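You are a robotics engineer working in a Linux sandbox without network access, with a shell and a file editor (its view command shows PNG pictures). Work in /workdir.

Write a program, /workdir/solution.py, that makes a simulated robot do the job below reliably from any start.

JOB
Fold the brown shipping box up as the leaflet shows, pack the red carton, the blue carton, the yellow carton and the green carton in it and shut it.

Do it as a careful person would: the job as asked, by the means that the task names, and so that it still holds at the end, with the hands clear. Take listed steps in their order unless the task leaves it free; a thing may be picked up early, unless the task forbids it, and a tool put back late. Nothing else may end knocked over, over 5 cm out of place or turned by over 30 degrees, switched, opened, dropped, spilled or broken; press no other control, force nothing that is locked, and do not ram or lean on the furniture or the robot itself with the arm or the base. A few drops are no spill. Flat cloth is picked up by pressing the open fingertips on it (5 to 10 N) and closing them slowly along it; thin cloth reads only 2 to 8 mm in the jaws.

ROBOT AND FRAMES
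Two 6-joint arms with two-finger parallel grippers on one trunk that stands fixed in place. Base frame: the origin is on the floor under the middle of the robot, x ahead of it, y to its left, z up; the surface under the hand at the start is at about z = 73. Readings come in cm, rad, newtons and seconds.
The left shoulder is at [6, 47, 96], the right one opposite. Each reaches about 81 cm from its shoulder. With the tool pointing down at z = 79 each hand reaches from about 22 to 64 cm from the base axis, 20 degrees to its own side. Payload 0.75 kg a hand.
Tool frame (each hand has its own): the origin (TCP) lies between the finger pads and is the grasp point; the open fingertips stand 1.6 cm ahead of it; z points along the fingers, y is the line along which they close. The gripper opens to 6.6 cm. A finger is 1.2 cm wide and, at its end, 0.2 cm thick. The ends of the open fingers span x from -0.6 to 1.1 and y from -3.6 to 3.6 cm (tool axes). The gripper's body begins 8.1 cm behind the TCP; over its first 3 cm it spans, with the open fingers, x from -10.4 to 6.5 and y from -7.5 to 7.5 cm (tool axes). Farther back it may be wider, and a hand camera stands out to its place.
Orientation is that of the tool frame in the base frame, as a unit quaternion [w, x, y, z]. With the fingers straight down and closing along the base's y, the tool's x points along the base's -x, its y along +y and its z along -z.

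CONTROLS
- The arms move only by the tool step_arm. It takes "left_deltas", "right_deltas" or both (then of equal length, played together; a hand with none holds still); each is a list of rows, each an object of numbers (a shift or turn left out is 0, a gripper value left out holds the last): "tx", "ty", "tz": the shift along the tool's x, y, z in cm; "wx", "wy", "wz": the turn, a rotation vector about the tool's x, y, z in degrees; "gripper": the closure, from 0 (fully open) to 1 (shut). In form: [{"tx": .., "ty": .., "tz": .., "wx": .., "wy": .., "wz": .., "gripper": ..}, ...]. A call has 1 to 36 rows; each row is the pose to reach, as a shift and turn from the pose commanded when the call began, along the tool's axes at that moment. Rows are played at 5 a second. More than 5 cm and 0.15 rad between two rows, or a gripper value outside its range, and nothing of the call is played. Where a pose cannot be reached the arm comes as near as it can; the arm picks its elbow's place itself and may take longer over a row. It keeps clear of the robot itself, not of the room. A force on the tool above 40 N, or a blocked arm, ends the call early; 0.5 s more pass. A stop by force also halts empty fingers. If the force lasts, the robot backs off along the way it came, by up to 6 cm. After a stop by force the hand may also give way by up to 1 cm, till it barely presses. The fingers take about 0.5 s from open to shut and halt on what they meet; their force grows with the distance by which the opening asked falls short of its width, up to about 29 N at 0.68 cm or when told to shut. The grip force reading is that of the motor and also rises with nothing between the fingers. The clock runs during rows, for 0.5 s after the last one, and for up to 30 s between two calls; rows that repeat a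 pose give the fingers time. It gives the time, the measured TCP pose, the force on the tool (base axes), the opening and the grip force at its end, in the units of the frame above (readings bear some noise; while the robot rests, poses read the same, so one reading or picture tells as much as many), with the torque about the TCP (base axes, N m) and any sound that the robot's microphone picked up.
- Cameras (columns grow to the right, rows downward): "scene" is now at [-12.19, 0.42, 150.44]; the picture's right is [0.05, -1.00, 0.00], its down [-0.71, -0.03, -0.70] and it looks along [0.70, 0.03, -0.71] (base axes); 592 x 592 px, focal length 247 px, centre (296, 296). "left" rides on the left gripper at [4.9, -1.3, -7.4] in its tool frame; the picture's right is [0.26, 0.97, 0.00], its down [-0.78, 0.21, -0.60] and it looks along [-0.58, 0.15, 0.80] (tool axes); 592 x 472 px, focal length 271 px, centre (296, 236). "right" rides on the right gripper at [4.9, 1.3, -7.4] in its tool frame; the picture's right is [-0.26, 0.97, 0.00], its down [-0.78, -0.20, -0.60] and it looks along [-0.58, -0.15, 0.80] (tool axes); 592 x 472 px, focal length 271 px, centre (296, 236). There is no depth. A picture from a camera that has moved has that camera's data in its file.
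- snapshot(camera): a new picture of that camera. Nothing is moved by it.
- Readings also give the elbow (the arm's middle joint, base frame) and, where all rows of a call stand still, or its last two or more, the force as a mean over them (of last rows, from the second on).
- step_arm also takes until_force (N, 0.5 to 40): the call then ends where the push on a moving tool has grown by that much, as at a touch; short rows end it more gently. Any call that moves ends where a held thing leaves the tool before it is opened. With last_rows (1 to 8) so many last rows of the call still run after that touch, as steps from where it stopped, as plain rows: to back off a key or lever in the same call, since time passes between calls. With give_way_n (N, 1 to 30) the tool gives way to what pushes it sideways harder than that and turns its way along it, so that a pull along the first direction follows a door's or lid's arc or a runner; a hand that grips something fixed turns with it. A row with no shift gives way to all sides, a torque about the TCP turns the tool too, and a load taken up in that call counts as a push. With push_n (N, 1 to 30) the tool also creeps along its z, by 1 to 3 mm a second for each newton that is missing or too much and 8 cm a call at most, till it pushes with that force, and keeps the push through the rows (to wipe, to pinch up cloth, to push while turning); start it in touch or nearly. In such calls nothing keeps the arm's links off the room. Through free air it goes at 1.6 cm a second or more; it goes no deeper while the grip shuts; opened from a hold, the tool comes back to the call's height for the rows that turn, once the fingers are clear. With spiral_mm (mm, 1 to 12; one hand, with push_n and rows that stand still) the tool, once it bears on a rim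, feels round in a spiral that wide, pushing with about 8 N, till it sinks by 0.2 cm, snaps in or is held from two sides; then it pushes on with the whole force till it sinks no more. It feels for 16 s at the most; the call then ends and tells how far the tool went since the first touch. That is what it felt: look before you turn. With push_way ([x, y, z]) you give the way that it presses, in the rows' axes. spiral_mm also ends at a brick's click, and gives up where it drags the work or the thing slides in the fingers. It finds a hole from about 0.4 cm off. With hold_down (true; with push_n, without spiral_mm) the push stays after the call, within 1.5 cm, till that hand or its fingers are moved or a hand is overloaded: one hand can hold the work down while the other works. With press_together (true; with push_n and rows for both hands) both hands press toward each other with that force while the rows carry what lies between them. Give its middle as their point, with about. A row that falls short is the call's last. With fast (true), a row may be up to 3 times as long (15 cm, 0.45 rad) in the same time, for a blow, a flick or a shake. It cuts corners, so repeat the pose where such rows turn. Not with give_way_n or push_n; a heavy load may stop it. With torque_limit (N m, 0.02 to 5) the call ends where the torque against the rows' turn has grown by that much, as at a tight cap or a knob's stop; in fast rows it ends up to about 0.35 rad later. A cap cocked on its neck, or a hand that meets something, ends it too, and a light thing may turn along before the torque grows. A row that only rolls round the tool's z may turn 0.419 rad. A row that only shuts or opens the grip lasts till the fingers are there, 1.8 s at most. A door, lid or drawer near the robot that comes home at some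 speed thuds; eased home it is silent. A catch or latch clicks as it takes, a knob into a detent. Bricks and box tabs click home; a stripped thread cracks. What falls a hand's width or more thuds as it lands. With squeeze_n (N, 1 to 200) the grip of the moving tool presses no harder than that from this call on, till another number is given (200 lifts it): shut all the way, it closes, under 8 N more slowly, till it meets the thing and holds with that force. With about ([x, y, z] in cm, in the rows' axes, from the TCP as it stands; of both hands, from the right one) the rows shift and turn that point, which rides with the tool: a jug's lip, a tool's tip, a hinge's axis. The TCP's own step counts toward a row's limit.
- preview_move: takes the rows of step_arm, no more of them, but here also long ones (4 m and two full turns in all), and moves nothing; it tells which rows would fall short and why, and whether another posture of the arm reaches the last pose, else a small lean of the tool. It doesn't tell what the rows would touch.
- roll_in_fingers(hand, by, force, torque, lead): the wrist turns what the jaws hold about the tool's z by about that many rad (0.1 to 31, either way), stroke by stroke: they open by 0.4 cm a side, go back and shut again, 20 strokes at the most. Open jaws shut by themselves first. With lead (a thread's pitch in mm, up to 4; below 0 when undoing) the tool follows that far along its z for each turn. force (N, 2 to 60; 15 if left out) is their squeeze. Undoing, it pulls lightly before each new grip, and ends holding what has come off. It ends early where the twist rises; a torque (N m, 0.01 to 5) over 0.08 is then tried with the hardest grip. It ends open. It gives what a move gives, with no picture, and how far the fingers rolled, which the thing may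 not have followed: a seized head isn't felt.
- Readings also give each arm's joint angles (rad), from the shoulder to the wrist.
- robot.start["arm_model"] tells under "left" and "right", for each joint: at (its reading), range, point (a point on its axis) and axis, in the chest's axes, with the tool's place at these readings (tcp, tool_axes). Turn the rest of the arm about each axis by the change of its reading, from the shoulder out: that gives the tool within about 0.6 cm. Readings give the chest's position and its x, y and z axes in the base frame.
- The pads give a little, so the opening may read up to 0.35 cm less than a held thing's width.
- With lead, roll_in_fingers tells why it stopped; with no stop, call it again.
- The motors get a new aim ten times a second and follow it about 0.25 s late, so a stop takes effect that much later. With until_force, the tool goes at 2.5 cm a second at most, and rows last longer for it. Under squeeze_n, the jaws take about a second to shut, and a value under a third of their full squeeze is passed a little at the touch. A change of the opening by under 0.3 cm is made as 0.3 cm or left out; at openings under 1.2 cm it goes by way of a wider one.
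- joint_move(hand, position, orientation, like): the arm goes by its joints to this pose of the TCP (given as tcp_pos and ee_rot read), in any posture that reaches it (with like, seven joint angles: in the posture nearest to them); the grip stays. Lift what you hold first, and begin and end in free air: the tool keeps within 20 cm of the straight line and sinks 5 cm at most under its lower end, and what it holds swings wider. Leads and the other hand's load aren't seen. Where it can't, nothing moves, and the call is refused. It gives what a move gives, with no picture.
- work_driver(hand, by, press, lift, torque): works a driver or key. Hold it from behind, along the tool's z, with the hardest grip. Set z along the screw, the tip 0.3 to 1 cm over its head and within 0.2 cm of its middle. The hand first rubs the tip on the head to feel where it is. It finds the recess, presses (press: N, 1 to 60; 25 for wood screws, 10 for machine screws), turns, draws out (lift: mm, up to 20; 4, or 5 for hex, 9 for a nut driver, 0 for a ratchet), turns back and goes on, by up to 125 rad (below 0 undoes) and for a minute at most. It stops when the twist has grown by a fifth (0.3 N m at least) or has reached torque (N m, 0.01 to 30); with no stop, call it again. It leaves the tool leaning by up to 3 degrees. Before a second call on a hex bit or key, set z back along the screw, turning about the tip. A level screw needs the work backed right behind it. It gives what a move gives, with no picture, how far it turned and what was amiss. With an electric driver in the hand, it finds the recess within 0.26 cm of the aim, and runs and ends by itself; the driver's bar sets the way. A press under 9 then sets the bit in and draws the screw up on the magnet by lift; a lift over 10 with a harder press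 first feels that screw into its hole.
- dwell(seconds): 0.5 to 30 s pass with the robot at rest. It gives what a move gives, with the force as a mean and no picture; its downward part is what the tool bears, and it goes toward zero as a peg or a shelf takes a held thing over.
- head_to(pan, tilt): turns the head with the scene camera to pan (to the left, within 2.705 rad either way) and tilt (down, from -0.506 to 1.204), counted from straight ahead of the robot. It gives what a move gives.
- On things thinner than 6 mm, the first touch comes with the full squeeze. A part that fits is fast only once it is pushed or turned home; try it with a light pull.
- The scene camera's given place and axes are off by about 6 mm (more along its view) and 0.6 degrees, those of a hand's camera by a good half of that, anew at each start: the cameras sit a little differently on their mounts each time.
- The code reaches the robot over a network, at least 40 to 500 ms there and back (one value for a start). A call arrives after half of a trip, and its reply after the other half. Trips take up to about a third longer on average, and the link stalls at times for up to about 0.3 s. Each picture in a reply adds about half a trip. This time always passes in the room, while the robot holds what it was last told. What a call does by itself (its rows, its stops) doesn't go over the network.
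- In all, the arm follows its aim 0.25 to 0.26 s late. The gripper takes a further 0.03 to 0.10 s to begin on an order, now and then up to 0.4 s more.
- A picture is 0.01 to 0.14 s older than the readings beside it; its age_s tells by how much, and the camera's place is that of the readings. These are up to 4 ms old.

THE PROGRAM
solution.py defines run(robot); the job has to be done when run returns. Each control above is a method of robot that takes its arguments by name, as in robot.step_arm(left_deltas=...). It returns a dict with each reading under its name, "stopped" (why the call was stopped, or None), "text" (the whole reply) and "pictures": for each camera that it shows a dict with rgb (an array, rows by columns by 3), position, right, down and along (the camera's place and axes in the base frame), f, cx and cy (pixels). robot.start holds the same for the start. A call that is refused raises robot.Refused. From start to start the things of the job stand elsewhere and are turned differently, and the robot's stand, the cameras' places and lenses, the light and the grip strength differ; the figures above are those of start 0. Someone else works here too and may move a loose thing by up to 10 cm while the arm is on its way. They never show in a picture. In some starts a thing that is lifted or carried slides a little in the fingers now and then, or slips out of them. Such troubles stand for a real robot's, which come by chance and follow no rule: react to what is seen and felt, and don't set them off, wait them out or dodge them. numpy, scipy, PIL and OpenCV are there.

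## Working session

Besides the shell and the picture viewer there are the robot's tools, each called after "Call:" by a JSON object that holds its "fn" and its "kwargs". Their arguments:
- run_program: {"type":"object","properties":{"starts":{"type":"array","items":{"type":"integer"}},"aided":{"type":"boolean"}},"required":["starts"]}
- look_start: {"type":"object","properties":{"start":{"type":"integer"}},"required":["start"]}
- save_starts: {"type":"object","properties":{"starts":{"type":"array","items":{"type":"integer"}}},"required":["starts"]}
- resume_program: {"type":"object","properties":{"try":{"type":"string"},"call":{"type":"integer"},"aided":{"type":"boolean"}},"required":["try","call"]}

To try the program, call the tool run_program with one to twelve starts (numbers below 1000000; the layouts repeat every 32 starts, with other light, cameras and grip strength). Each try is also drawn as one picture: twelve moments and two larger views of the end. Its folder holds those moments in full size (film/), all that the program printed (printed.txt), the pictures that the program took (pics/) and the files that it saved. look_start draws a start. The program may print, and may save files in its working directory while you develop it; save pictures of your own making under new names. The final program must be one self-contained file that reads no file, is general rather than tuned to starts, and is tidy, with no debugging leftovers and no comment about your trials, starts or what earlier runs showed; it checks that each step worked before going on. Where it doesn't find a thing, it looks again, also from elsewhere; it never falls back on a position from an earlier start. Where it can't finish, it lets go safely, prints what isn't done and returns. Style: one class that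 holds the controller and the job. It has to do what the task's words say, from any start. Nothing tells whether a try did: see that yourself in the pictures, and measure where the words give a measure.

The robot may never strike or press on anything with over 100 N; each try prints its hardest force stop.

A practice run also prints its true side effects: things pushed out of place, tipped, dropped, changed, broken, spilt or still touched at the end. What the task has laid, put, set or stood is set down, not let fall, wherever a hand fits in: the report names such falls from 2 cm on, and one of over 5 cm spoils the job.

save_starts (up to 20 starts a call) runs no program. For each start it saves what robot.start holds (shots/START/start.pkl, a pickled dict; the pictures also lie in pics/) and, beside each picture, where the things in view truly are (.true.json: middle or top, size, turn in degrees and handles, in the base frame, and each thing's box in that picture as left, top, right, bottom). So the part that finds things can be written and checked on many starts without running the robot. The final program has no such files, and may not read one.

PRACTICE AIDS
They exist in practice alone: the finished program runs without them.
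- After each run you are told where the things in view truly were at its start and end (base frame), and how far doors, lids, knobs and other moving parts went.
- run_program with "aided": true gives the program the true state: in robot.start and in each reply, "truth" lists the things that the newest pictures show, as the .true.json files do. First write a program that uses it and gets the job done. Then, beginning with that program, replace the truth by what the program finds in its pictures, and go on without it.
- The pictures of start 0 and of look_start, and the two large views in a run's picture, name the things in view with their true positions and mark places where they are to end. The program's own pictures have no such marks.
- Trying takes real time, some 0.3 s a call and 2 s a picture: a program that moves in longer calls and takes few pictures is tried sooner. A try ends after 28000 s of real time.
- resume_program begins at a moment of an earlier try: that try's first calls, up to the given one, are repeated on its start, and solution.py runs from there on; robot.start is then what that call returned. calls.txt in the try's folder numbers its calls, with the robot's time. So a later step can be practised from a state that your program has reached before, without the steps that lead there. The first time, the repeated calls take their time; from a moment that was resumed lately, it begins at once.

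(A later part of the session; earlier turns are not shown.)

Call:
{"fn": "run_program", "kwargs": {"starts": [0], "aided": true}}

```text
start 0: the program crashed; ended at 274 s after 138 calls; force stops 0; side effects: spares parcel is still touched; picture: runs/032_start0/film.png
truly, at the start (base frame, cm): brown shipping box middle [43.1, 3.1, 73.1], turned 161.0 degrees; red carton middle [51.0, 33.5, 74.2], turned -124.0 degrees; brown shipping box inside top [43.1, 3.0, 73.3], turned 161.0 degrees; blue carton middle [40.9, 43.4, 74.2], turned 110.0 degrees; yellow carton middle [37.6, -35.3, 73.9], turned 110.0 degrees; green carton middle [61.9, -40.6, 74.1], turned -74.0 degrees; brown shipping box lid middle [36.3, -16.4, 73.1], turned to 0.0 degrees (shut 90.0, open 0.0); brown shipping box back wall middle [39.6, -6.9, 73.1], turned to -0.0 degrees (shut 90.0, open 0.0); brown shipping box left lid wing middle [46.6, -20.3, 73.1], turned to 0.0 degrees (shut 90.0, open 0.0); brown shipping box right front ear middle [35.3, 17.2, 73.1], turned to -0.0 degrees (shut 90.0, open 0.0); brown shipping box lid flap middle [33.1, -25.4, 73.1], turned to 0.0 degrees (shut 90.0, open 0.0); brown shipping box left back ear middle [51.0, -10.8, 73.1], turned to 0.0 degrees (shut 90.0, open 0.0); brown shipping box right lid wing middle [25.8, -13.0, 73.1], turned to 0.0 degrees (shut 90.0, open 0.0); brown shipping box wall top middle [47.5, 15.7, 73.1], turned to -0.0 degrees (shut 90.0, open 0.0); brown shipping box front wall middle [46.6, 13.1, 73.1], turned to -0.0 degrees (shut 90.0, open 0.0); brown shipping box inner wall middle [48.4, 18.2, 73.1], turned to -0.0 degrees (shut 90.0, open 0.0)
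truly, at the end (base frame, cm): brown shipping box middle [35.2, 2.8, 73.1], turned -177.0 degrees; red carton middle [51.0, 33.5, 74.2], turned -124.0 degrees; brown shipping box inside top [35.2, 2.6, 73.3], turned -177.0 degrees; blue carton middle [40.9, 43.4, 74.2], turned 110.0 degrees; yellow carton middle [37.6, -35.3, 73.9], turned 110.0 degrees; green carton middle [61.9, -40.6, 74.1], turned -74.0 degrees; brown shipping box left side middle [47.3, 3.4, 73.5], turned to 7.7 degrees (shut 90.0, open 0.0); brown shipping box left front ear middle [46.7, 14.1, 73.5], turned to 0.3 degrees (shut 90.0, open 0.0); brown shipping box front wall middle [34.7, 13.3, 73.2], turned to 0.5 degrees (shut 90.0, open 0.0); brown shipping box wall top middle [34.5, 16.1, 73.2], turned to -0.0 degrees (shut 90.0, open 0.0); brown shipping box inner wall middle [34.4, 18.7, 73.2], turned to -0.0 degrees (shut 90.0, open 0.0); brown shipping box left back ear middle [47.8, -7.1, 73.5], turned to 0.3 degrees (shut 90.0, open 0.0); brown shipping box back wall middle [35.8, -7.8, 73.2], turned to 0.0 degrees (shut 90.0, open 0.0); brown shipping box right side middle [23.3, 2.1, 73.8], turned to 16.5 degrees (shut 90.0, open 0.0); brown shipping box right front ear middle [22.7, 12.9, 73.8], turned to 0.1 degrees (shut 90.0, open 0.0); brown shipping box lid flap middle [36.8, -27.4, 73.2], turned to -0.0 degrees (shut 90.0, open 0.0)
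truly, parts that move: brown shipping box lid turns from 90 (shut) to 0 (open) degrees: 0 at the start, 0 to 0 on the way, 0 at the end; brown shipping box back wall turns from 90 (shut) to 0 (open) degrees: -0 at the start, -0.1 to 0.2 on the way, 0 at the end; brown shipping box left lid wing turns from 90 (shut) to 0 (open) degrees: 0 at the start, 0 to 0 on the way, 0 at the end; brown shipping box right front ear turns from 90 (shut) to 0 (open) degrees: -0 at the start, -0 to 0.3 on the way, 0.1 at the end; brown shipping box lid flap turns from 90 (shut) to 0 (open) degrees: 0 at the start, 0 to 0 on the way, -0 at the end; brown shipping box left back ear turns from 90 (shut) to 0 (open) degrees: 0 at the start, 0 to 0.3 on the way, 0.3 at the end; brown shipping box right lid wing turns from 90 (shut) to 0 (open) degrees: 0 at the start, 0 to 0.6 on the way, 0.6 at the end; brown shipping box wall top turns from 90 (shut) to 0 (open) degrees: -0 at the start, -0 to -0 on the way, -0 at the end
f reach, approached as far as the arm can: row 1 (row 1: the arm can't take that pose from this posture; short by 0.8 cm and 0.052 rad)"]
   held [37.6, 3.2, 73.1] 178.0 t0 sR=16 sL=8
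  !! 130  ["left hand out of reach, approached as far as the arm can: row 5 (row 5: the arm can't take that pose from this posture; short by 0.4 cm and 0.07 rad)"]
   sense 131 [37.8, 3.0, 73.1] 178.0 t0 sR=16 sL=8
   option 12 0.31
  !! 132  ["left hand out of reach, approached as far as the arm can: row 1 (row 1: the arm can't take that pose from this posture; short by 2.5 cm and 0.052 rad)"]
#132 L[-10.46  -4.93   2.02] e[-1.72  0.07 -3.9 ] F[-1.  2.  4.] w4.9/0 | [37.6, 3.0, 73.1] 178.0 t0 sR=16 sL=8
  !! 133  ["left hand out of reach, approached as far as the arm can: row 1 (row 1: the arm can't take that pose from this posture; short by 0.7 cm and 0.087 rad)"]
#133 L[-10.86  -4.94   2.56] e[-3.28  0.06  0.3 ] F[-2. -1.  3.] w6.5/0 | [37.3, 2.9, 73.1] 179.0 t0 sR=16 sL=8
#134 L[-6.57 -5.16  1.53] e[ 0.45 -0.16 -0.25] F[-8.  1. 19.] w3.6/0 | [35.3, 2.8, 73.1] -177.0 t0 sR=16 sL=8
#135 L[-6.31 -5.11  1.39] e[ 0.45 -0.11 -0.17] F[-6. -2. 21.] w3.0/0 | [35.2, 2.8, 73.1] -177.0 t0 sR=16 sL=8
#136 L[-6.06 -5.15  1.1 ] e[ 0.46 -0.15 -0.27] F[-5. -1. 24.] w2.3/0 | [35.3, 2.8, 73.1] -177.0 t0 sR=16 sL=8
#137 L[-5.86 -5.15  0.99] e[ 0.41 -0.15 -0.17] F[-8.  0. 21.] w1.7/0 | [35.3, 2.8, 73.1] -177.0 t0 sR=16 sL=8
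   held [35.2, 2.8, 73.1] -177.0 t0 sR=16 sL=8
Traceback (most recent call last):
  File "solution.py", line 16, in run
    d.press_over(*a,4.78,148)
    ~~~~~~~~~~~~^^^^^^^^^^^^^
  File "/workdir/job.py", line 118, in press_over
    s.move({h:[inner(a,ph,3,P/2),inner(a,ph*.8,5,6),inner(a,ph/2,6.6,0,up=.3),inner(a,0,6.6,up=1),inner(a,0,6.6,up=6)]}); s.sense()
    ~~~~~~^^^^^^^^^^^^^^^^^^^^^^^^^^^^^^^^^^^^^^^^^^^^^^^^^^^^^^^^^^^^^^^^^^^^^^^^^^^^^^^^^^^^^^^^^^^^^^^^^^^^^^^^^^^^^^
  File "/workdir/core.py", line 177, in move
    return self.play(self.plan(goals, step, swing), **options)
                     ~~~~~~~~~^^^^^^^^^^^^^^^^^^^^
  File "/workdir/core.py", line 138, in plan
    raise Failure(f"the {h} hand cannot reach {np.round(p0 + u * (p1 - p0), 1)} {q[h]}")
core.Failure: the left hand cannot reach [45.8  7.7 74.8] [ 0.85  0.73  1.63  2.54 -0.35 -3.09]
```

```bash
cd /workdir && ls && head -c 9000 runs/032_start0/printed.txt
```

```text
__pycache__
core.py
dev.py
geo.py
job.py
kin.py
lib.py
mont.py
pics
pnp.pkl
runs
shots
solution.py
start0
summ.py
t1.py
t2.py
t3.py
t4.py
t5.py
t6.py
t7.py
vis0.py
   option 22 0.41
pinch 22  -0.4/11 -0.7/10 -0.7/11 -0.8/10 -0.9/10 -0.7/10 -0.8/9 -0.9/8 -0.4/8 -17.5/0
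   sense 20 [44.3, 2.4, 73.2] 159.0 t0 sR=4
   option 22 0.36
pinch 8  -6.3/0
   sense 29 [44.8, 1.8, 73.1] 158.0 t0 sR=4
   option 22 0.33
pinch 28  -0.8/7 -0.9/6 -1.0/6 -1.2/6 -1.2/5 -1.3/11 -1.5/10 -1.2/9 -1.7/9 -1.3/8 -1.5/8
   sense 49 [45.3, 1.5, 73.2] 158.0 t0 sR=8
   option 35 0.24
   held [46.4, 1.0, 73.1] 157.0 t0 sR=48
   sense 55 [46.0, 1.3, 73.1] 158.0 t0 sR=23
   option 35 0.1
   held [48.9, -0.2, 73.1] 157.0 t0 sR=77
   sense 65 [38.4, 3.8, 73.2] 178.0 t0 sR=43
   option 12 0.26
#66 L[ 8.62 -5.06  5.94] e[-0.13 -0.06  0.01] F[ 2. -4.  1.] w6.6/0 | [38.4, 3.8, 73.2] 178.0 t0 sR=43
#67 L[ 7.45 -4.97  2.22] e[-0.14  0.03 -0.04] F[12. -8. 24.] w5.6/0 | [38.6, 3.7, 73.1] 177.0 t0 sR=16
#68 L[ 6.61 -4.92  1.57] e[-0.41  0.08 -0.21] F[13. -6. 23.] w3.6/0 | [38.7, 3.7, 73.1] 178.0 t0 sR=16
#69 L[ 6.31 -4.95  1.41] e[-0.46  0.06 -0.15] F[12. -4. 22.] w2.9/0 | [38.7, 3.7, 73.1] 178.0 t0 sR=16
#70 L[ 6.13 -5.    1.16] e[-0.4  0.  -0.2] F[13. -4. 23.] w2.3/0 | [38.7, 3.7, 73.1] 178.0 t0 sR=16
#71 L[ 5.87 -5.06  0.98] e[-0.41 -0.06 -0.17] F[13. -6. 23.] w1.6/0 | [38.7, 3.8, 73.1] 178.0 t0 sR=16
   held [38.7, 3.7, 73.1] 178.0 t0 sR=16
#73 L[ 8.92 -5.04  6.46] e[-0.13  0.05  0.04] F[ 1. -0. -3.] w6.6/0 | [39.1, 3.7, 73.2] 177.0 t0 sR=16
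   sense 74 [39.1, 3.7, 73.2] 177.0 t0 sR=16
   sense 80 [39.1, 3.7, 73.2] 177.0 t0 sR=16
   option 35 0.21
pinch 20  -1.0/12 -1.4/11 -1.3/11 -1.1/11 -1.4/10 -1.1/10 -1.1/10 -1.0/9 -16.0/0
   sense 98 [38.7, 3.5, 73.2] 178.0 t0 sL=4
   option 35 0.23
pinch 28  -1.6/9 -1.4/8 -1.9/8 -1.8/8 -1.8/8 -2.6/5 -2.8/5 -2.9/4 -3.9/5 -4.0/5 -4.1/4
   sense 118 [38.3, 3.3, 73.1] 178.0 t0 sL=7
   option 24 0.23
   held [37.8, 3.3, 73.1] 179.0 t0 sR=16 sL=8
   sense 124 [38.2, 3.2, 73.2] 178.0 t0 sR=16 sL=8
   option 24 0.23
  !! 127  ["left hand out of reach, approached as far as the arm can: row 27 (row 27: the arm can't take that pose from this posture; short by 0.4 cm and 0.017 rad)"]
  !! 128  ["left hand out of reach, approached as far as the arm can: row 1 (row 1: the arm can't take that pose from this posture; short by 0.8 cm and 0.052 rad)"]
   held [37.6, 3.2, 73.1] 178.0 t0 sR=16 sL=8
  !! 130  ["left hand out of reach, approached as far as the arm can: row 5 (row 5: the arm can't take that pose from this posture; short by 0.4 cm and 0.07 rad)"]
   sense 131 [37.8, 3.0, 73.1] 178.0 t0 sR=16 sL=8
   option 12 0.31
  !! 132  ["left hand out of reach, approached as far as the arm can: row 1 (row 1: the arm can't take that pose from this posture; short by 2.5 cm and 0.052 rad)"]
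#132 L[-10.46  -4.93   2.02] e[-1.72  0.07 -3.9 ] F[-1.  2.  4.] w4.9/0 | [37.6, 3.0, 73.1] 178.0 t0 sR=16 sL=8
  !! 133  ["left hand out of reach, approached as far as the arm can: row 1 (row 1: the arm can't take that pose from this posture; short by 0.7 cm and 0.087 rad)"]
#133 L[-10.86  -4.94   2.56] e[-3.28  0.06  0.3 ] F[-2. -1.  3.] w6.5/0 | [37.3, 2.9, 73.1] 179.0 t0 sR=16 sL=8
#134 L[-6.57 -5.16  1.53] e[ 0.45 -0.16 -0.25] F[-8.  1. 19.] w3.6/0 | [35.3, 2.8, 73.1] -177.0 t0 sR=16 sL=8
#135 L[-6.31 -5.11  1.39] e[ 0.45 -0.11 -0.17] F[-6. -2. 21.] w3.0/0 | [35.2, 2.8, 73.1] -177.0 t0 sR=16 sL=8
#136 L[-6.06 -5.15  1.1 ] e[ 0.46 -0.15 -0.27] F[-5. -1. 24.] w2.3/0 | [35.3, 2.8, 73.1] -177.0 t0 sR=16 sL=8
#137 L[-5.86 -5.15  0.99] e[ 0.41 -0.15 -0.17] F[-8.  0. 21.] w1.7/0 | [35.3, 2.8, 73.1] -177.0 t0 sR=16 sL=8
   held [35.2, 2.8, 73.1] -177.0 t0 sR=16 sL=8
Traceback (most recent call last):
  File "solution.py", line 16, in run
    d.press_over(*a,4.78,148)
    ~~~~~~~~~~~~^^^^^^^^^^^^^
  File "/workdir/job.py", line 118, in press_over
    s.move({h:[inner(a,ph,3,P/2),inner(a,ph*.8,5,6),inner(a,ph/2,6.6,0,up=.3),inner(a,0,6.6,up=1),inner(a,0,6.6,up=6)]}); s.sense()
    ~~~~~~^^^^^^^^^^^^^^^^^^^^^^^^^^^^^^^^^^^^^^^^^^^^^^^^^^^^^^^^^^^^^^^^^^^^^^^^^^^^^^^^^^^^^^^^^^^^^^^^^^^^^^^^^^^^^^
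  File "/workdir/core.py", line 177, in move
    return self.play(self.plan(goals, step, swing), **options)
                     ~~~~~~~~~^^^^^^^^^^^^^^^^^^^^
  File "/workdir/core.py", line 138, in plan
    raise Failure(f"the {h} hand cannot reach {np.round(p0 + u * (p1 - p0), 1)} {q[h]}")
core.Failure: the left hand cannot reach [45.8  7.7 74.8] [ 0.85  0.73  1.63  2.54 -0.35 -3.09]
```

```bash
cd /workdir && cat core.py dev.py
```

```text
import numpy as np
from scipy.spatial.transform import Rotation

HANDS = ("left", "right")
X, Y, Z = np.eye(3)
DOWN = np.diag([-1.0, 1.0, -1.0])
JOINTS = [0, 1, 3, 4, 5, 6]
TIP = 1.6
JAW = 6.6
LEAD_UP = np.array([3, 10, 9, 4, 2, 4]) / 1000
LEAD_DOWN = np.array([-3, -28, -7, -4, -5, -4]) / 1000
STIFFNESS = np.array([200, 270, 270, 60, 75, 40])


def unit(v):
    v = np.asarray(v, float)
    return v / np.linalg.norm(v)


def turn(vector):
    angle = np.sqrt(vector @ vector)
    if angle < 1e-12:
        return np.eye(3)
    x, y, z = vector / angle
    k = np.array([[0, -z, y], [z, 0, -x], [-y, x, 0]])
    return np.eye(3) + np.sin(angle) * k + (1 - np.cos(angle)) * (k @ k)


def rot(axis, degrees):
    return turn(unit(axis) * np.radians(degrees))


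def rotvec(matrix):
    return Rotation.from_matrix(matrix).as_rotvec()


def frame(z, y):
    z = unit(z)
    y = unit(y - z * (np.asarray(y) @ z))
    return np.column_stack([np.cross(y, z), y, z])


class Failure(Exception):
    pass


class Core:
    def __init__(self, robot):
        self.robot = robot
        self.reading = robot.start
        self.model = {h: self.arm_model(h) for h in HANDS}
        self.offset = {h: np.zeros(6) for h in HANDS}
        self.sent = {h: self.read_pose(h) for h in HANDS}
        self.aim = {h: self.joints(h) for h in HANDS}
        self.slip = {h: np.zeros(6) for h in HANDS}
        self.trim = {h: np.zeros(6) for h in HANDS}
        self.gap = {h: self.width(h) for h in HANDS}
        self.motor = dict(self.aim)
        self.push = {h: np.zeros(3) for h in HANDS}

    def arm_model(self, hand):
        m = self.robot.start["arm_model"][hand]
        chest = np.array(self.robot.start["chest position"])
        u, _, v = np.linalg.svd(np.array(m["tool_axes"]).T)
        return dict(
            at=np.array(m["at"])[JOINTS], range=np.array(m["range"])[JOINTS],
            point=np.array(m["point"])[JOINTS] + chest,
            axis=np.array([unit(m["axis"][j]) for j in JOINTS]),
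            tip=np.array(m["tcp"]) + chest + TIP * (u @ v)[:, 2], tool=u @ v)

    def forward(self, hand, q, jacobian=False):
        m = self.model[hand]
        r, t, axes, points = np.eye(3), np.zeros(3), [], []
        for axis, point, angle in zip(m["axis"], m["point"], q - m["at"]):
            axes.append(r @ axis)
            points.append(r @ point + t)
            r = r @ turn(axis * angle)
            t = points[-1] - r @ point
        tip = r @ m["tip"] + t
        if not jacobian:
            return tip, r @ m["tool"]
        axes = np.array(axes)
        return tip, r @ m["tool"], np.vstack([np.cross(axes, tip - np.array(points)).T, axes.T])

    def inverse(self, hand, tip, tool, q):
        low, high = (self.model[hand]["range"] + self.offset[hand][:, None] + [0.04, -0.04]).T
        low[2] = 0.25
        weight = np.array([1, 1, 1, 10, 10, 10])
        for _ in range(40):
            p, r, jac = self.forward(hand, q, True)
            error = np.r_[tip - p, rotvec(tool @ r.T)] * weight
            if np.linalg.norm(error) < 0.005:
                break
            jac = jac * weight[:, None]
            step = np.linalg.solve(jac.T @ jac + 0.1 * np.eye(6), jac.T @ error)
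            q = np.clip(q + step * min(1, 0.4 / abs(step).max()), low, high)
        return q, np.linalg.norm(error)

    def read_pose(self, hand):
        w, x, y, z = self.reading[hand + "_ee_rot"]
        return np.array(self.reading[hand + "_tcp_pos"]), Rotation.from_quat([x, y, z, w]).as_matrix()

    def joints(self, hand):
        return np.array(self.reading[hand + "_joint angles"])[JOINTS]

    def width(self, hand):
        return self.reading[hand + "_gripper_width"]

    def force(self, hand):
        return np.array(self.reading[hand + "_contact_force"])

    def pose(self, hand):
        return self.forward(hand, self.joints(hand) + self.offset[hand])

    def aimed(self, hand):
        return self.forward(hand, self.aim[hand] + self.offset[hand])

    def plan(self, goals, step, swing):
        """goals: hand -> [(tip, tool, gap, push)]; gives hand -> [(joint angles, gap, push)], one for each row."""
        last = {h: (*self.aimed(h), self.gap[h], self.push[h]) for h in goals}
        q = {h: self.aim[h] + self.offset[h] for h in goals}
        rows = {h: [] for h in goals}
        for k in range(max(map(len, goals.values()))):
            goal = {}
            for h, way in goals.items():
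                tip, tool, gap, push = (*way[min(k, len(way) - 1)], None, None)[:4]
                goal[h] = (np.asarray(tip, float), tool, last[h][2] if gap is None else gap,
                           np.zeros(3) if push is None else np.asarray(push, float))
            count = max(max(np.linalg.norm(goal[h][0] - last[h][0]) / step,
                            np.linalg.norm(rotvec(last[h][1].T @ goal[h][1])) / swing,
                            np.linalg.norm(goal[h][3] - last[h][3]) / 5) for h in goals)
            count = max(1, int(np.ceil(count - 1e-3)))
            for h in goals:
                (p0, r0, g0, f0), (p1, r1, g1, f1) = last[h], goal[h]
                for u in np.arange(1, count + 1) / count:
                    q[h], error = self.inverse(h, p0 + u * (p1 - p0), r0 @ turn(u * rotvec(r0.T @ r1)), q[h])
                    if error > 0.4:
                        raise Failure(f"the {h} hand cannot reach {np.round(p0 + u * (p1 - p0), 1)} {q[h]}")
                    rows[h].append((q[h] - self.offset[h], g0 + u * (g1 - g0), f0 + u * (f1 - f0)))
            last = goal
        return rows

    def play(self, rows, lead=1.0, **options):
        total = len(next(iter(rows.values())))
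        poses = {}
        for h, way in rows.items():
            poses[h] = []
            for q, gap, push in way:
                self.slip[h] = np.clip(self.slip[h] + (q - self.aim[h]) / 0.002, -1, 1)
                self.aim[h], self.push[h] = q, push
                ahead = (LEAD_UP + LEAD_DOWN) / 2 + lead * self.slip[h] * (LEAD_UP - LEAD_DOWN) / 2
                bend = push @ self.forward(h, q + self.offset[h], True)[2][:3] / 100 / STIFFNESS
                self.motor[h] = q + ahead + bend + self.trim[h]
                tip, tool = self.forward(h, self.motor[h])
                poses[h].append((tip - TIP * tool[:, 2], tool, gap))
        for first in range(0, total, 36):
            deltas = {}
            for h in rows:
                p0, r0 = self.sent[h]
                deltas[h + "_deltas"] = []
                for p, r, gap in poses[h][first:first + 36]:
                    values = np.r_[r0.T @ (p - p0), np.degrees(rotvec(r0.T @ r)), np.clip(round(20 - 20 * gap / JAW) / 20, 0, 1)]
                    deltas[h + "_deltas"].append(dict(zip(("tx", "ty", "tz", "wx", "wy", "wz", "gripper"), map(float, values))))
                self.sent[h], self.gap[h] = (p, r), gap
            self.reading = self.robot.step_arm(**deltas, **options)
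            self.after_call(rows)
            if self.reading["stopped"] or "out of reach" in self.reading["text"]:
                for h in rows:
                    self.sent[h], self.aim[h], self.push[h] = self.read_pose(h), self.joints(h), np.zeros(3)
                return False
        return True

    def after_call(self, rows):
        pass

    def move(self, goals, step=2.2, swing=0.1, **options):
        return self.play(self.plan(goals, step, swing), **options)

    def go(self, hand, tip, tool=None, gap=None, push=None, **options):
        return self.move({hand: [(tip, self.aimed(hand)[1] if tool is None else tool, gap, push)]}, **options)
STATE=('sent','aim','slip','gap','motor','push')
import copy, pickle, numpy as np
from core import *
np.set_printoptions(precision=2,suppress=True,linewidth=170)
SHORT={'right side':'sR','left side':'sL','right front ear':'feR','left front ear':'feL','right back ear':'beR','left back ear':'beL','front wall':'fw','wall top':'wt','inner wall':'iw','back wall':'bw','lid':'lid','lid flap':'flap','right lid wing':'wR','left lid wing':'wL'}
class DevMix:
    n=0; verbose=True
    def dev_init(s):
        s.log=[]; s.truth={}; s.take(s.robot.start); s.out=[]
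    def restore(s,run):
        if not run or s.robot.start['time']<.1: return
        old=[o for o in pickle.load(open(f'/workdir/runs/{run}/out.pkl','rb')) if o['time']<=s.robot.start['time']+.01]
        for k,v in old[-1]['state'].items(): setattr(s,k,v)
        s.out=old
        s.n=max(int(l.split()[0]) for l in open(f'/workdir/runs/{run}/calls.txt') if l[0].isdigit() and float(l.split()[1])<=s.robot.start['time']+.06)
    def take(s,r):
        s.truth={}
        for t in r.get('truth',[]) or []:
            s.truth[t['name'].replace('brown shipping box','').strip() or 'box']=t
    def tstr(s):
        b=s.truth.get('box')
        return (f"{b['centre']} {b['yaw']} t{b['tilt']} " if b else '')+' '.join(f"{v}={s.truth[k]['now']:.0f}" for k,v in SHORT.items() if k in s.truth and abs(s.truth[k]['now'])>=1)
    def after_call(s,rows):
        s.n+=1; r=s.reading; s.take(r)
        odd=[l for l in r['text'].split('\n') if not l.startswith(('time','left_','right_','chest','head','left joints','right joints','truth','stops so far','stopped in'))]
        if odd or r['stopped']: print('  !!',s.n,(r['stopped'] or '')[:90],odd)
        s.out.append(dict(time=r['time'],state=copy.deepcopy({k:getattr(s,k) for k in STATE}),n=s.n,stopped=r['stopped'],truth=s.truth,**{h:dict(cmd=s.motor[h].copy(),q=s.joints(h),F=s.force(h),T=np.array(r[h+'_ft_torque']),w=s.width(h),ff=r[h+'_finger_force']) for h in HANDS}))
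        if s.verbose:
            o=f"#{s.n}"
            for h in rows:
                p,R=s.pose(h); c,C=s.aimed(h)
                o+=f" {h[0].upper()}{s.B.T@(p-s.c)} e{s.B.T@(p-c)} F{(s.B.T@s.force(h)).round(0)} w{s.width(h):.1f}/{r[h+'_finger_force']:.0f}"
            print(o,'|',s.tstr())
    def snap(s,c,tag=''):
        r=s.robot.snapshot(camera=c); s.n+=1; s.take(r)
        s.log.append(dict(n=s.n,cam=c,tag=tag,pic=r['pictures'][c],r={k:v for k,v in s.reading.items() if k not in('pictures','text','arm_model')},truth=s.truth))
        if s.verbose: print(f'#{s.n} snap',c,tag,s.tstr())
        return r['pictures'][c]
    def save(s): pickle.dump(s.log,open('log.pkl','wb')); pickle.dump(s.out,open('out.pkl','wb'))
    def from_truth(s):
        b=s.truth['box']; s.B=rot(Z,b['yaw']); s.c=np.array([*b['centre'][:2],73.])
    def W(s,*p): return s.c+s.B@np.array(p,float)
class Dev(DevMix,Core):
    def __init__(s,robot):
        if 'arm_model' not in robot.start: robot.start['arm_model']=pickle.load(open('/workdir/shots/0/start.pkl','rb'))['arm_model']
        Core.__init__(s,robot); s.dev_init()
CAL0={'left':np.radians([1.22,0.7,-0.68,-4.81,1.65,-4.27]),'right':np.radians([-1.29,0.18,-0.91,3.15,1.67,-2.62])}
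MOUNT={'left':(np.array([4.86,-1.28,-7.41]),np.array([[.26,.97,0],[-.78,.21,-.6],[-.58,.15,.8]]).T),'right':(np.array([4.86,1.29,-7.33]),np.array([[-.26,.97,0],[-.78,-.2,-.6],[-.58,-.15,.8]]).T)}
def look_pose(h,cam,target,down=-Z):
    t,M=MOUNT[h]; u,_,v=np.linalg.svd(M); M=u@v
    C=frame(np.asarray(target,float)-cam,down); R=C@M.T
    return np.asarray(cam)-R@t+TIP*R[:,2],R
```

```bash
cd /workdir && cat job.py solution.py
```

```text
from dev import *
NAMES={v:k for k,v in SHORT.items()}
def cs(deg): return np.cos(np.radians(deg)),np.sin(np.radians(deg))
class Job(Dev):
    def __init__(s,robot,run=None):
        Dev.__init__(s,robot); s.restore(run); s.offset=CAL0; s.ang={k:0. for k in NAMES}; s.upd()
    def upd(s):
        if 'box' in s.truth: s.from_truth()
        for k,v in NAMES.items():
            if v in s.truth: s.ang[k]=s.truth[v]['now']
    def sense(s):
        v=s.verbose; s.verbose=False; s.snap('scene'); s.verbose=v; s.upd(); print('   sense',s.n,s.tstr())
    def wait(s,t):
        r=s.robot.dwell(seconds=t); s.n+=1; s.take(r); s.upd()
    def grip(s,h): return s.reading[h+'_finger_force']
    def side(s,h): return Y if h=='left' else -Y
    def margin(s,h,poses):
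        q=s.aim[h]+s.offset[h]; lo,hi=(s.model[h]['range']+s.offset[h][:,None]).T; lo[2]=.2; m=9
        for p in poses:
            q,e=s.inverse(h,p[0],p[1],q); m=min(m,(q-lo).min(),(hi-q).min(),9 if e<.05 else -e)
        return m
    def best(s,h,poses,options,enough=.25):
        ms=[]
        for o in options:
            ms.append(s.margin(h,poses(o)))
            if ms[-1]>enough: break
        k=int(np.argmax(ms)); print('   option',options[k],round(ms[k],2)); return options[k]
    def tool(s,h,u,ph,ga,sg=None):
        t=np.cross(Z,u); t=t*np.sign(t@(np.array([6,47*s.side(h)[1],0])-s.c)+1e-9)
        c,sn=cs(ph); y=u*c+Z*sn; z=u*sn-Z*c
        cg,sgm=cs(ga)
        if sg is None: sg=np.sign(u@(X+s.side(h)*.5)*(1 if h=='left' else -1)+1e-9)
        return frame(z*cg-t*sgm,y*sg),y,-z*.6*abs(sgm)
    def jaw(s,h,H,u,ga,x,z,ph,g,P=0,S=0,sq=0,end=1):
        """end=+1: outer fingertip at (x,z) from the hinge, -1: inner fingertip"""
        R,y,o=s.tool(h,u,ph,ga); return (H+u*x+Z*z-end*y*g/2+o,R,max(0,g-sq),-P*Z-S*u)
    def tips(s,h,H,u,ga):
        p,R=s.pose(h); y=R[:,1]*np.sign(R[:,1]@u); p=p-s.tool(h,u,0,ga)[2]-H
        return p+y*s.width(h)/2,p-y*s.width(h)/2
    def pinch(s,h,key,hinge,out,L,th1=28,P=17,S=5):
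        s.upd(); H=s.W(*hinge,0); u=s.B@out; g0=6.6; th0=s.ang[key]; sl=L*cs(th0)[1]
        ga=s.best(h,lambda ga:[s.jaw(h,H,u,ga,L+.7,3,2,g0),s.jaw(h,H,u,ga,L+.7,0,-6,g0),s.jaw(h,H,u,ga,L-1.5,2,20,g0)],(22,35))
        outer=lambda *a,**k:s.jaw(h,H,u,ga,*a,**k); tips=lambda:s.tips(h,H,u,ga)
        v=s.verbose; s.verbose=False
        s.move({h:[outer(L+.7,3,2,g0)]})
        s.move({h:[outer(L+.7,.55,2,g0),outer(L+.7,.55,2,g0,15)]},step=.6); zi=tips()[1][2]
        s.move({h:[outer(L+.7,.55,2,g0),outer(L+.7,0,-6,g0),outer(L+.7,0,-6,g0,6)]},step=.6); zo=tips()[0][2]
        ph=np.degrees(np.arcsin((zo-zi)/g0))-.3
        s.move({h:[outer(L+.7,zo,-6,g0,5),outer(L-.3,zo,-6,g0,5,2)]},step=.3)
        x=tips()[0]@u; a=g0-L
        inner=lambda a,*r,up=0:s.jaw(h,H,u,ga,x-L-a,zi+up,*r,end=-1)
        s.move({h:[inner(a,ph,g0,6),inner(a,ph,g0,P)]})
        s.move({h:[inner(a-.35,ph,g0-.35,P,S,.3)]}); o=''
        def edge(th,a):
            c,sn=cs(th); D=np.array([L*c+.15*sn+a,L*sn-sl-.15*c+.15+zo-zi])
            return np.degrees(np.arctan2(D[1],D[0])),np.linalg.norm(D)
        for th in np.arange(th0+4,th1+1,2.):
            k=.45+.015*th
            s.move({h:[inner(a-k,*edge(th,a-k),P,S,.35)]},swing=.015); o+=f" {s.truth[NAMES[key]]['now']-th:.1f}/{s.grip(h):.0f}"
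            if 16.9<th<19 and s.grip(h)>1: s.wait(3)
            if th>8 and s.grip(h)<1: break
        print('pinch',round(th),o); ph,g=edge(th,a-k)
        s.move({h:[inner(a-k,ph,g+.2,4),inner(a-k-.3,ph,6.6,up=.5),inner(a-k-.5,0,6.6,up=4)]},step=.5)
        s.verbose=v; s.sense()
    def bite(s,h,key,hinge,out,L,th1,P=14,S=4,final=None,keep=False):
        s.upd(); H=s.W(*hinge,0); u=s.B@out; th0=s.ang[key]
        c0,s0=cs(th0); sl=L*s0; E=L*c0; g0=min(6.6,E+2.2); a0=g0-E+.07*sl
        def edge(th,a):
            c,sn=cs(th); D=np.array([L*c+.15*sn+a,L*sn-.15*c-.15])
            g=np.sqrt(D@D-sl*sl); return np.degrees(np.arctan2(D[1],D[0])-np.arctan2(sl,g)),g-.07*sl
        ga=s.best(h,lambda ga:[s.jaw(h,H,u,ga,E+.9,sl+2,-3,g0),s.jaw(h,H,u,ga,E+.9,0,-3,g0),s.jaw(h,H,u,ga,-a0-.5,.3,*edge(th1,a0),end=-1),s.jaw(h,H,u,ga,-1,.3,final or 0,0,end=-1)],(0,12,24,35))
        outer=lambda *a,**k:s.jaw(h,H,u,ga,*a,**k)
        inner=lambda a,*r,up=0:s.jaw(h,H,u,ga,-.3-a,.3+up,*r,end=-1)
        v=s.verbose; s.verbose=False
        s.move({h:[outer(E+.9,sl+2,-3,g0)]})
        s.move({h:[outer(E+.9,.1,-4,g0),outer(E+.9,.05,-4,g0,4),outer(E-.3,.05,-4,g0,4),inner(a0,-2,g0,P)]},step=.5)
        s.verbose=v
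        ths=np.linspace(th0,th1,6); As=np.linspace(a0,a0-.3,6)
        s.move({h:[inner(a,*edge(th,a),P,S,.3) for th,a in zip(ths,As)]},swing=.025); a=As[-1]; ph,g=edge(th1,a)
        if final is not None:
            s.move({h:[inner(a*(1-k*k),ph+(final-ph)*min(1,2*k),g*(1-k),P*(1-k/3),S*(1-k)) for k in np.linspace(.1,1,10)]},swing=.04,step=.3)
            s.wait(3); print('   held',s.tstr())
            if keep: s.move({h:[inner(0,0,0,3)]}); return
            s.verbose=False
            s.move({h:[inner(0,final,0,3),inner(0,final,3),inner(.8,final/2,4.5,up=.5),inner(1.5,0,4.5,up=1),inner(1.5,0,4.5,up=6)]}); s.verbose=v
            s.sense(); return
        s.wait(1.5); print('   held',s.tstr())
        s.verbose=False
        s.move({h:[inner(a,ph,g+.2,6),inner(a-.3,ph-5,6.6,2),inner(a-.6,ph/2,6.6,up=.5),inner(a-.9,0,6.6,up=5)]},step=.5)
        s.verbose=v
        s.sense()
    def overfold(s,h,key,hinge,out,ph,t=2):
        s.upd(); H=s.W(*hinge,0); u=s.B@out
        at=lambda ga,ph,g=0,P=0,r=.5:s.jaw(h,H,u,ga,-r*cs(ph)[1],.15+r*cs(ph)[0],ph,0,P,0,-g)
        ga=s.best(h,lambda ga:[at(ga,0),at(ga,ph)],(0,12,24,35))
        s.move({h:[at(ga,0,3,r=6)]})
        s.move({h:[at(ga,0,3,r=1),at(ga,0,0,r=1)]})
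        s.move({h:[at(ga,p,0,4,1) for p in np.linspace(0,ph,6)]},swing=.06)
        s.wait(t); print('   held',s.tstr())
        s.move({h:[at(ga,p,0,0,1) for p in np.linspace(ph,0,6)]+[at(ga,0,3,r=1),at(ga,0,3,r=6)]}); s.sense()
    def carry(s,h,c,yaw):
        s.upd(); p,R=s.aimed(h); T=rot(Z,(yaw-s.truth['box']['yaw']+180)%360-180)
        s.go(h,np.array([*c,73])+T@(p-s.c)+.1*Z,T@R,step=1,swing=.04)
    def leave(s,h,up=6):
        s.go(h,s.aimed(h)[0],gap=3); s.go(h,s.aimed(h)[0]+up*Z); s.sense()
    def press_over(s,h,key,hinge,out,L,top,a=4.2,ph=40,P=20,S=6):
        s.upd(); H=s.W(*hinge,0); u=s.B@out; th0=s.ang[key]
        c,sn=cs(ph)
        def gap(th):
            ct,st=cs(th); n=np.array([st,-ct])
            return (.15+a*st+.15*ct)/(n@[c,sn])
        ga=s.best(h,lambda ga:[s.jaw(h,H,u,ga,-a,5.5,0,6.6,end=-1),s.jaw(h,H,u,ga,-a,.3,0,6.6,end=-1),s.jaw(h,H,u,ga,-a-.5,.3,ph,3,end=-1)],(0,12,24,35))
        inner=lambda a,*r,up=0:s.jaw(h,H,u,ga,-a,.3+up,*r,end=-1)
        s.move({h:[inner(a,0,6.6,up=5.5)]})
        s.move({h:[inner(a,0,6.6,up=.3),inner(a,0,6.6,P/2),inner(a,ph*.7,6.6,P),inner(a,ph,5.8,P,S/2)]})
        for th in np.linspace(110,top,4): s.move({h:[inner(a,ph,gap(th),P,S,.35)]})
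        s.wait(3); print('   held',s.tstr())
        s.move({h:[inner(a,ph,3,P/2),inner(a,ph*.8,5,6),inner(a,ph/2,6.6,0,up=.3),inner(a,0,6.6,up=1),inner(a,0,6.6,up=6)]}); s.sense()
    def hold(s,h,at,P=20,lean=38):
        s.upd(); d=s.B@Y*np.sign((s.B@Y)@s.side(h)); c,sn=cs(lean)
        R=frame(-Z*c-d*sn,np.cross(d,Z)); p=s.W(*at,.3+.6*sn)
        s.move({h:[(p+7*Z,R,5)]}); s.move({h:[(p+.3*Z,R,5),(p,R,5),(p,R,5,-P*Z)]},step=1)
    def unhold(s,h):
        p,R=s.aimed(h); s.move({h:[(p,R),(p+8*Z,R)]})
    def park(s,h): s.go(h,np.array([33,0,92.])+30*s.side(h),frame(-Z-.3*s.side(h),X if h=='left' else -X),6.6)
    def ear(s,h,key,sx,sy,top=152):
        s.upd(); w=s.ang['sR' if sx>0 else 'sL']; c,sn=cs(w)
        up=s.B@(X*sx*c+Z*sn); n=s.B@(-X*sx*sn+Z*c); t=s.B@Y*sy
        O=s.W(9.65*sx,7.8*sy,.15)
        def at(R,e,back=0):
            ce,se=cs(e); r=t*ce+n*se; m=n*ce-t*se
            corners=[R@[i*(.6+.3*d),j*(.2+.36*d),-d] for d in (0,2.4) for i in (-1,1) for j in (-1,1)]
            return (O+up*2.2+r*3.5-m*(max(k@m for k in corners)+.15+back),R,0)
        sh=np.array([6,47*s.side(h)[1],0])-O; sh[2]=0; sh=unit(sh)
        tool=lambda lean:frame(-Z*cs(lean)[0]-sh*cs(lean)[1],X if h=='left' else -X)
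        R=tool(s.best(h,lambda l:[at(tool(l),e,1) for e in (0,45,90,top)],(0,10,20,30),.2))
        p=at(R,0,1)[0]
        s.move({h:[(p+5*Z,R,0)]}); s.move({h:[(p,R,0)]+[at(R,e) for e in np.linspace(0,top,12)]},step=.8)
        s.wait(3); print('   held',s.tstr())
        way=[at(R,e) for e in np.linspace(top,80,5)]
        s.move({h:way+[(way[-1][0]+5*Z,R,0)]}); s.sense()
    def lift(s,*a):
        for i in range(4):
            s.pinch(*a)
            if s.ang[a[1]]>5.5: return
import sys; sys.path.insert(0,'/workdir')
from job import *
def run(robot):
    d=Job(robot); d.verbose=False
    try:
        h='left'; d.park('right')
        for key,sx in (('sR',1),('sL',-1)):
            a=(h,key,(9.65*sx,-5),X*sx)
            d.lift(*a,4.78)
            d.bite(*a,4.78,52)
            if sx>0:
                d.bite(*a,4.78,80,final=30,keep=True)
                d.carry(h,(38.5,5),180); d.leave(h)
            else: d.bite(*a,4.78,92,final=40)
            d.verbose=True
            d.press_over(*a,4.78,148)
            d.verbose=False
            if sx>0:
                H=d.W(9.65,-4.5,0); u=d.B@X
                d.move({h:[d.jaw(h,H,u,12,.5,7,0,6,end=0)]}); d.move({h:[d.jaw(h,H,u,12,.5,2,0,6,end=0),d.jaw(h,H,u,12,0,2,0,0,end=0)]})
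                d.carry(h,(38.5,5),180); d.leave(h)
    finally: d.save()
```

```bash
cd /workdir && ls runs/032_start0 runs/032_start0/film && ls runs | tail -5 && cat shots/0/pics/000_scene.true.json | head -c 5000
```

```text
runs/032_start0:
calls.txt
film
film.png
log.pkl
out.pkl
pics
printed.txt
solution.py

runs/032_start0/film:
00_0s.png
01_26s.png
02_39s.png
03_56s.png
04_81s.png
05_101s.png
06_125s.png
07_143s.png
08_171s.png
09_203s.png
10_238s.png
11_274s.png
028_start0
029_start0
030_start0
031_start0
032_start0
{"time_s": 0.0, "things": [{"name": "brown shipping box", "centre": [43.1, 3.1, 73.1], "size": [19.3, 16.3, 0.3], "yaw": 161.0, "tilt": 0, "foot_top_z": [73.0, 73.3], "box": [264, 316, 324, 369]}, {"name": "red carton", "centre": [51.0, 33.5, 74.2], "size": [4.4, 4.4, 2.4], "yaw": -124.0, "tilt": 0, "foot_top_z": [73.0, 75.4], "box": [213, 312, 229, 327]}, {"name": "brown shipping box inside", "top": [43.1, 3.0, 73.3], "size": [16.6, 12.6], "yaw": 161.0}, {"name": "blue carton", "centre": [40.9, 43.4, 74.2], "size": [5.6, 3.8, 2.4], "yaw": 110.0, "tilt": 0, "foot_top_z": [73.0, 75.4], "box": [179, 331, 196, 346]}, {"name": "yellow carton", "centre": [37.6, -35.3, 73.9], "size": [6.0, 3.4, 1.8], "yaw": 110.0, "tilt": 0, "foot_top_z": [73.0, 74.8], "box": [392, 350, 413, 364]}, {"name": "green carton", "centre": [61.9, -40.6, 74.1], "size": [7.8, 2.8, 2.2], "yaw": -74.0, "tilt": 0, "foot_top_z": [73.0, 75.2], "box": [390, 302, 411, 313]}, {"name": "brown shipping box lid", "centre": [36.3, -16.4, 73.1], "moves": "turns", "axis": [-0.94, 0.33, 0.0], "pivot": [38.8, -9.1, 73.1], "now": 0.0, "shut_open": [90.0, 0.0], "box": [321, 333, 375, 390]}, {"name": "brown shipping box back wall", "centre": [39.6, -6.9, 73.1], "moves": "turns", "axis": [-0.94, 0.33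, 0.0], "pivot": [40.4, -4.6, 73.1], "now": -0.0, "shut_open": [90.0, 0.0], "box": [307, 328, 336, 374]}, {"name": "brown shipping box left lid wing", "centre": [46.6, -20.3, 73.1], "handles": [[47.6, -21.8, 73.1]], "moves": "turns", "axis": [-0.33, -0.94, 0.0], "pivot": [45.0, -19.4, 73.1], "now": 0.0, "shut_open": [90.0, 0.0], "box": [337, 329, 373, 344]}, {"name": "brown shipping box right front ear", "centre": [35.3, 17.2, 73.1], "handles": [[36.4, 19.2, 73.1]], "moves": "turns", "axis": [0.94, -0.33, 0.0], "pivot": [34.3, 14.5, 73.1], "now": -0.0, "shut_open": [90.0, 0.0], "box": [246, 349, 265, 364]}, {"name": "brown shipping box lid flap", "centre": [33.1, -25.4, 73.1], "handles": [[32.7, -26.6, 73.1]], "moves": "turns", "axis": [-0.94, 0.33, 0.0], "pivot": [33.8, -23.6, 73.1], "now": 0.0, "shut_open": [90.0, 0.0], "box": [366, 347, 385, 390]}, {"name": "brown shipping box left back ear", "centre": [51.0, -10.8, 73.1], "handles": [[49.4, -12.4, 73.1]], "moves": "turns", "axis": [-0.94, 0.33, 0.0], "pivot": [52.0, -8.3, 73.1], "now": 0.0, "shut_open": [90.0, 0.0], "box": [323, 320, 339, 332]}, {"name": "brown shipping box right lid wing", "centre": [25.8, -13.0, 73.1], "handles": [[24.1, -13.6, 73.1]], "moves": "turns", "axis": [0.33, 0.94, 0.0], "pivot": [27.6, -13.3, 73.1], "now": 0.0, "shut_open": [90.0, 0.0], "box": [322, 374, 363, 398]}, {"name": "brown shipping box wall top", "centre": [47.5, 15.7, 73.1], "moves": "turns", "axis": [0.94, -0.33, 0.0], "pivot": [47.4, 15.3, 73.1], "now": -0.0, "shut_open": [90.0, 0.0], "box": [252, 313, 275, 349]}, {"name": "brown shipping box front wall", "centre": [46.6, 13.1, 73.1], "moves": "turns", "axis": [0.94, -0.33, 0.0], "pivot": [45.8, 10.8, 73.1], "now": -0.0, "shut_open": [90.0, 0.0], "box": [252, 313, 286, 354]},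 {"name": "brown shipping box inner wall", "centre": [48.4, 18.2, 73.1], "handles": [[48.9, 19.7, 73.1]], "moves": "turns", "axis": [0.94, -0.33, 0.0], "pivot": [47.6, 16.0, 73.1], "now": -0.0, "shut_open": [90.0, 0.0], "box": [241, 310, 273, 348]}]}
```

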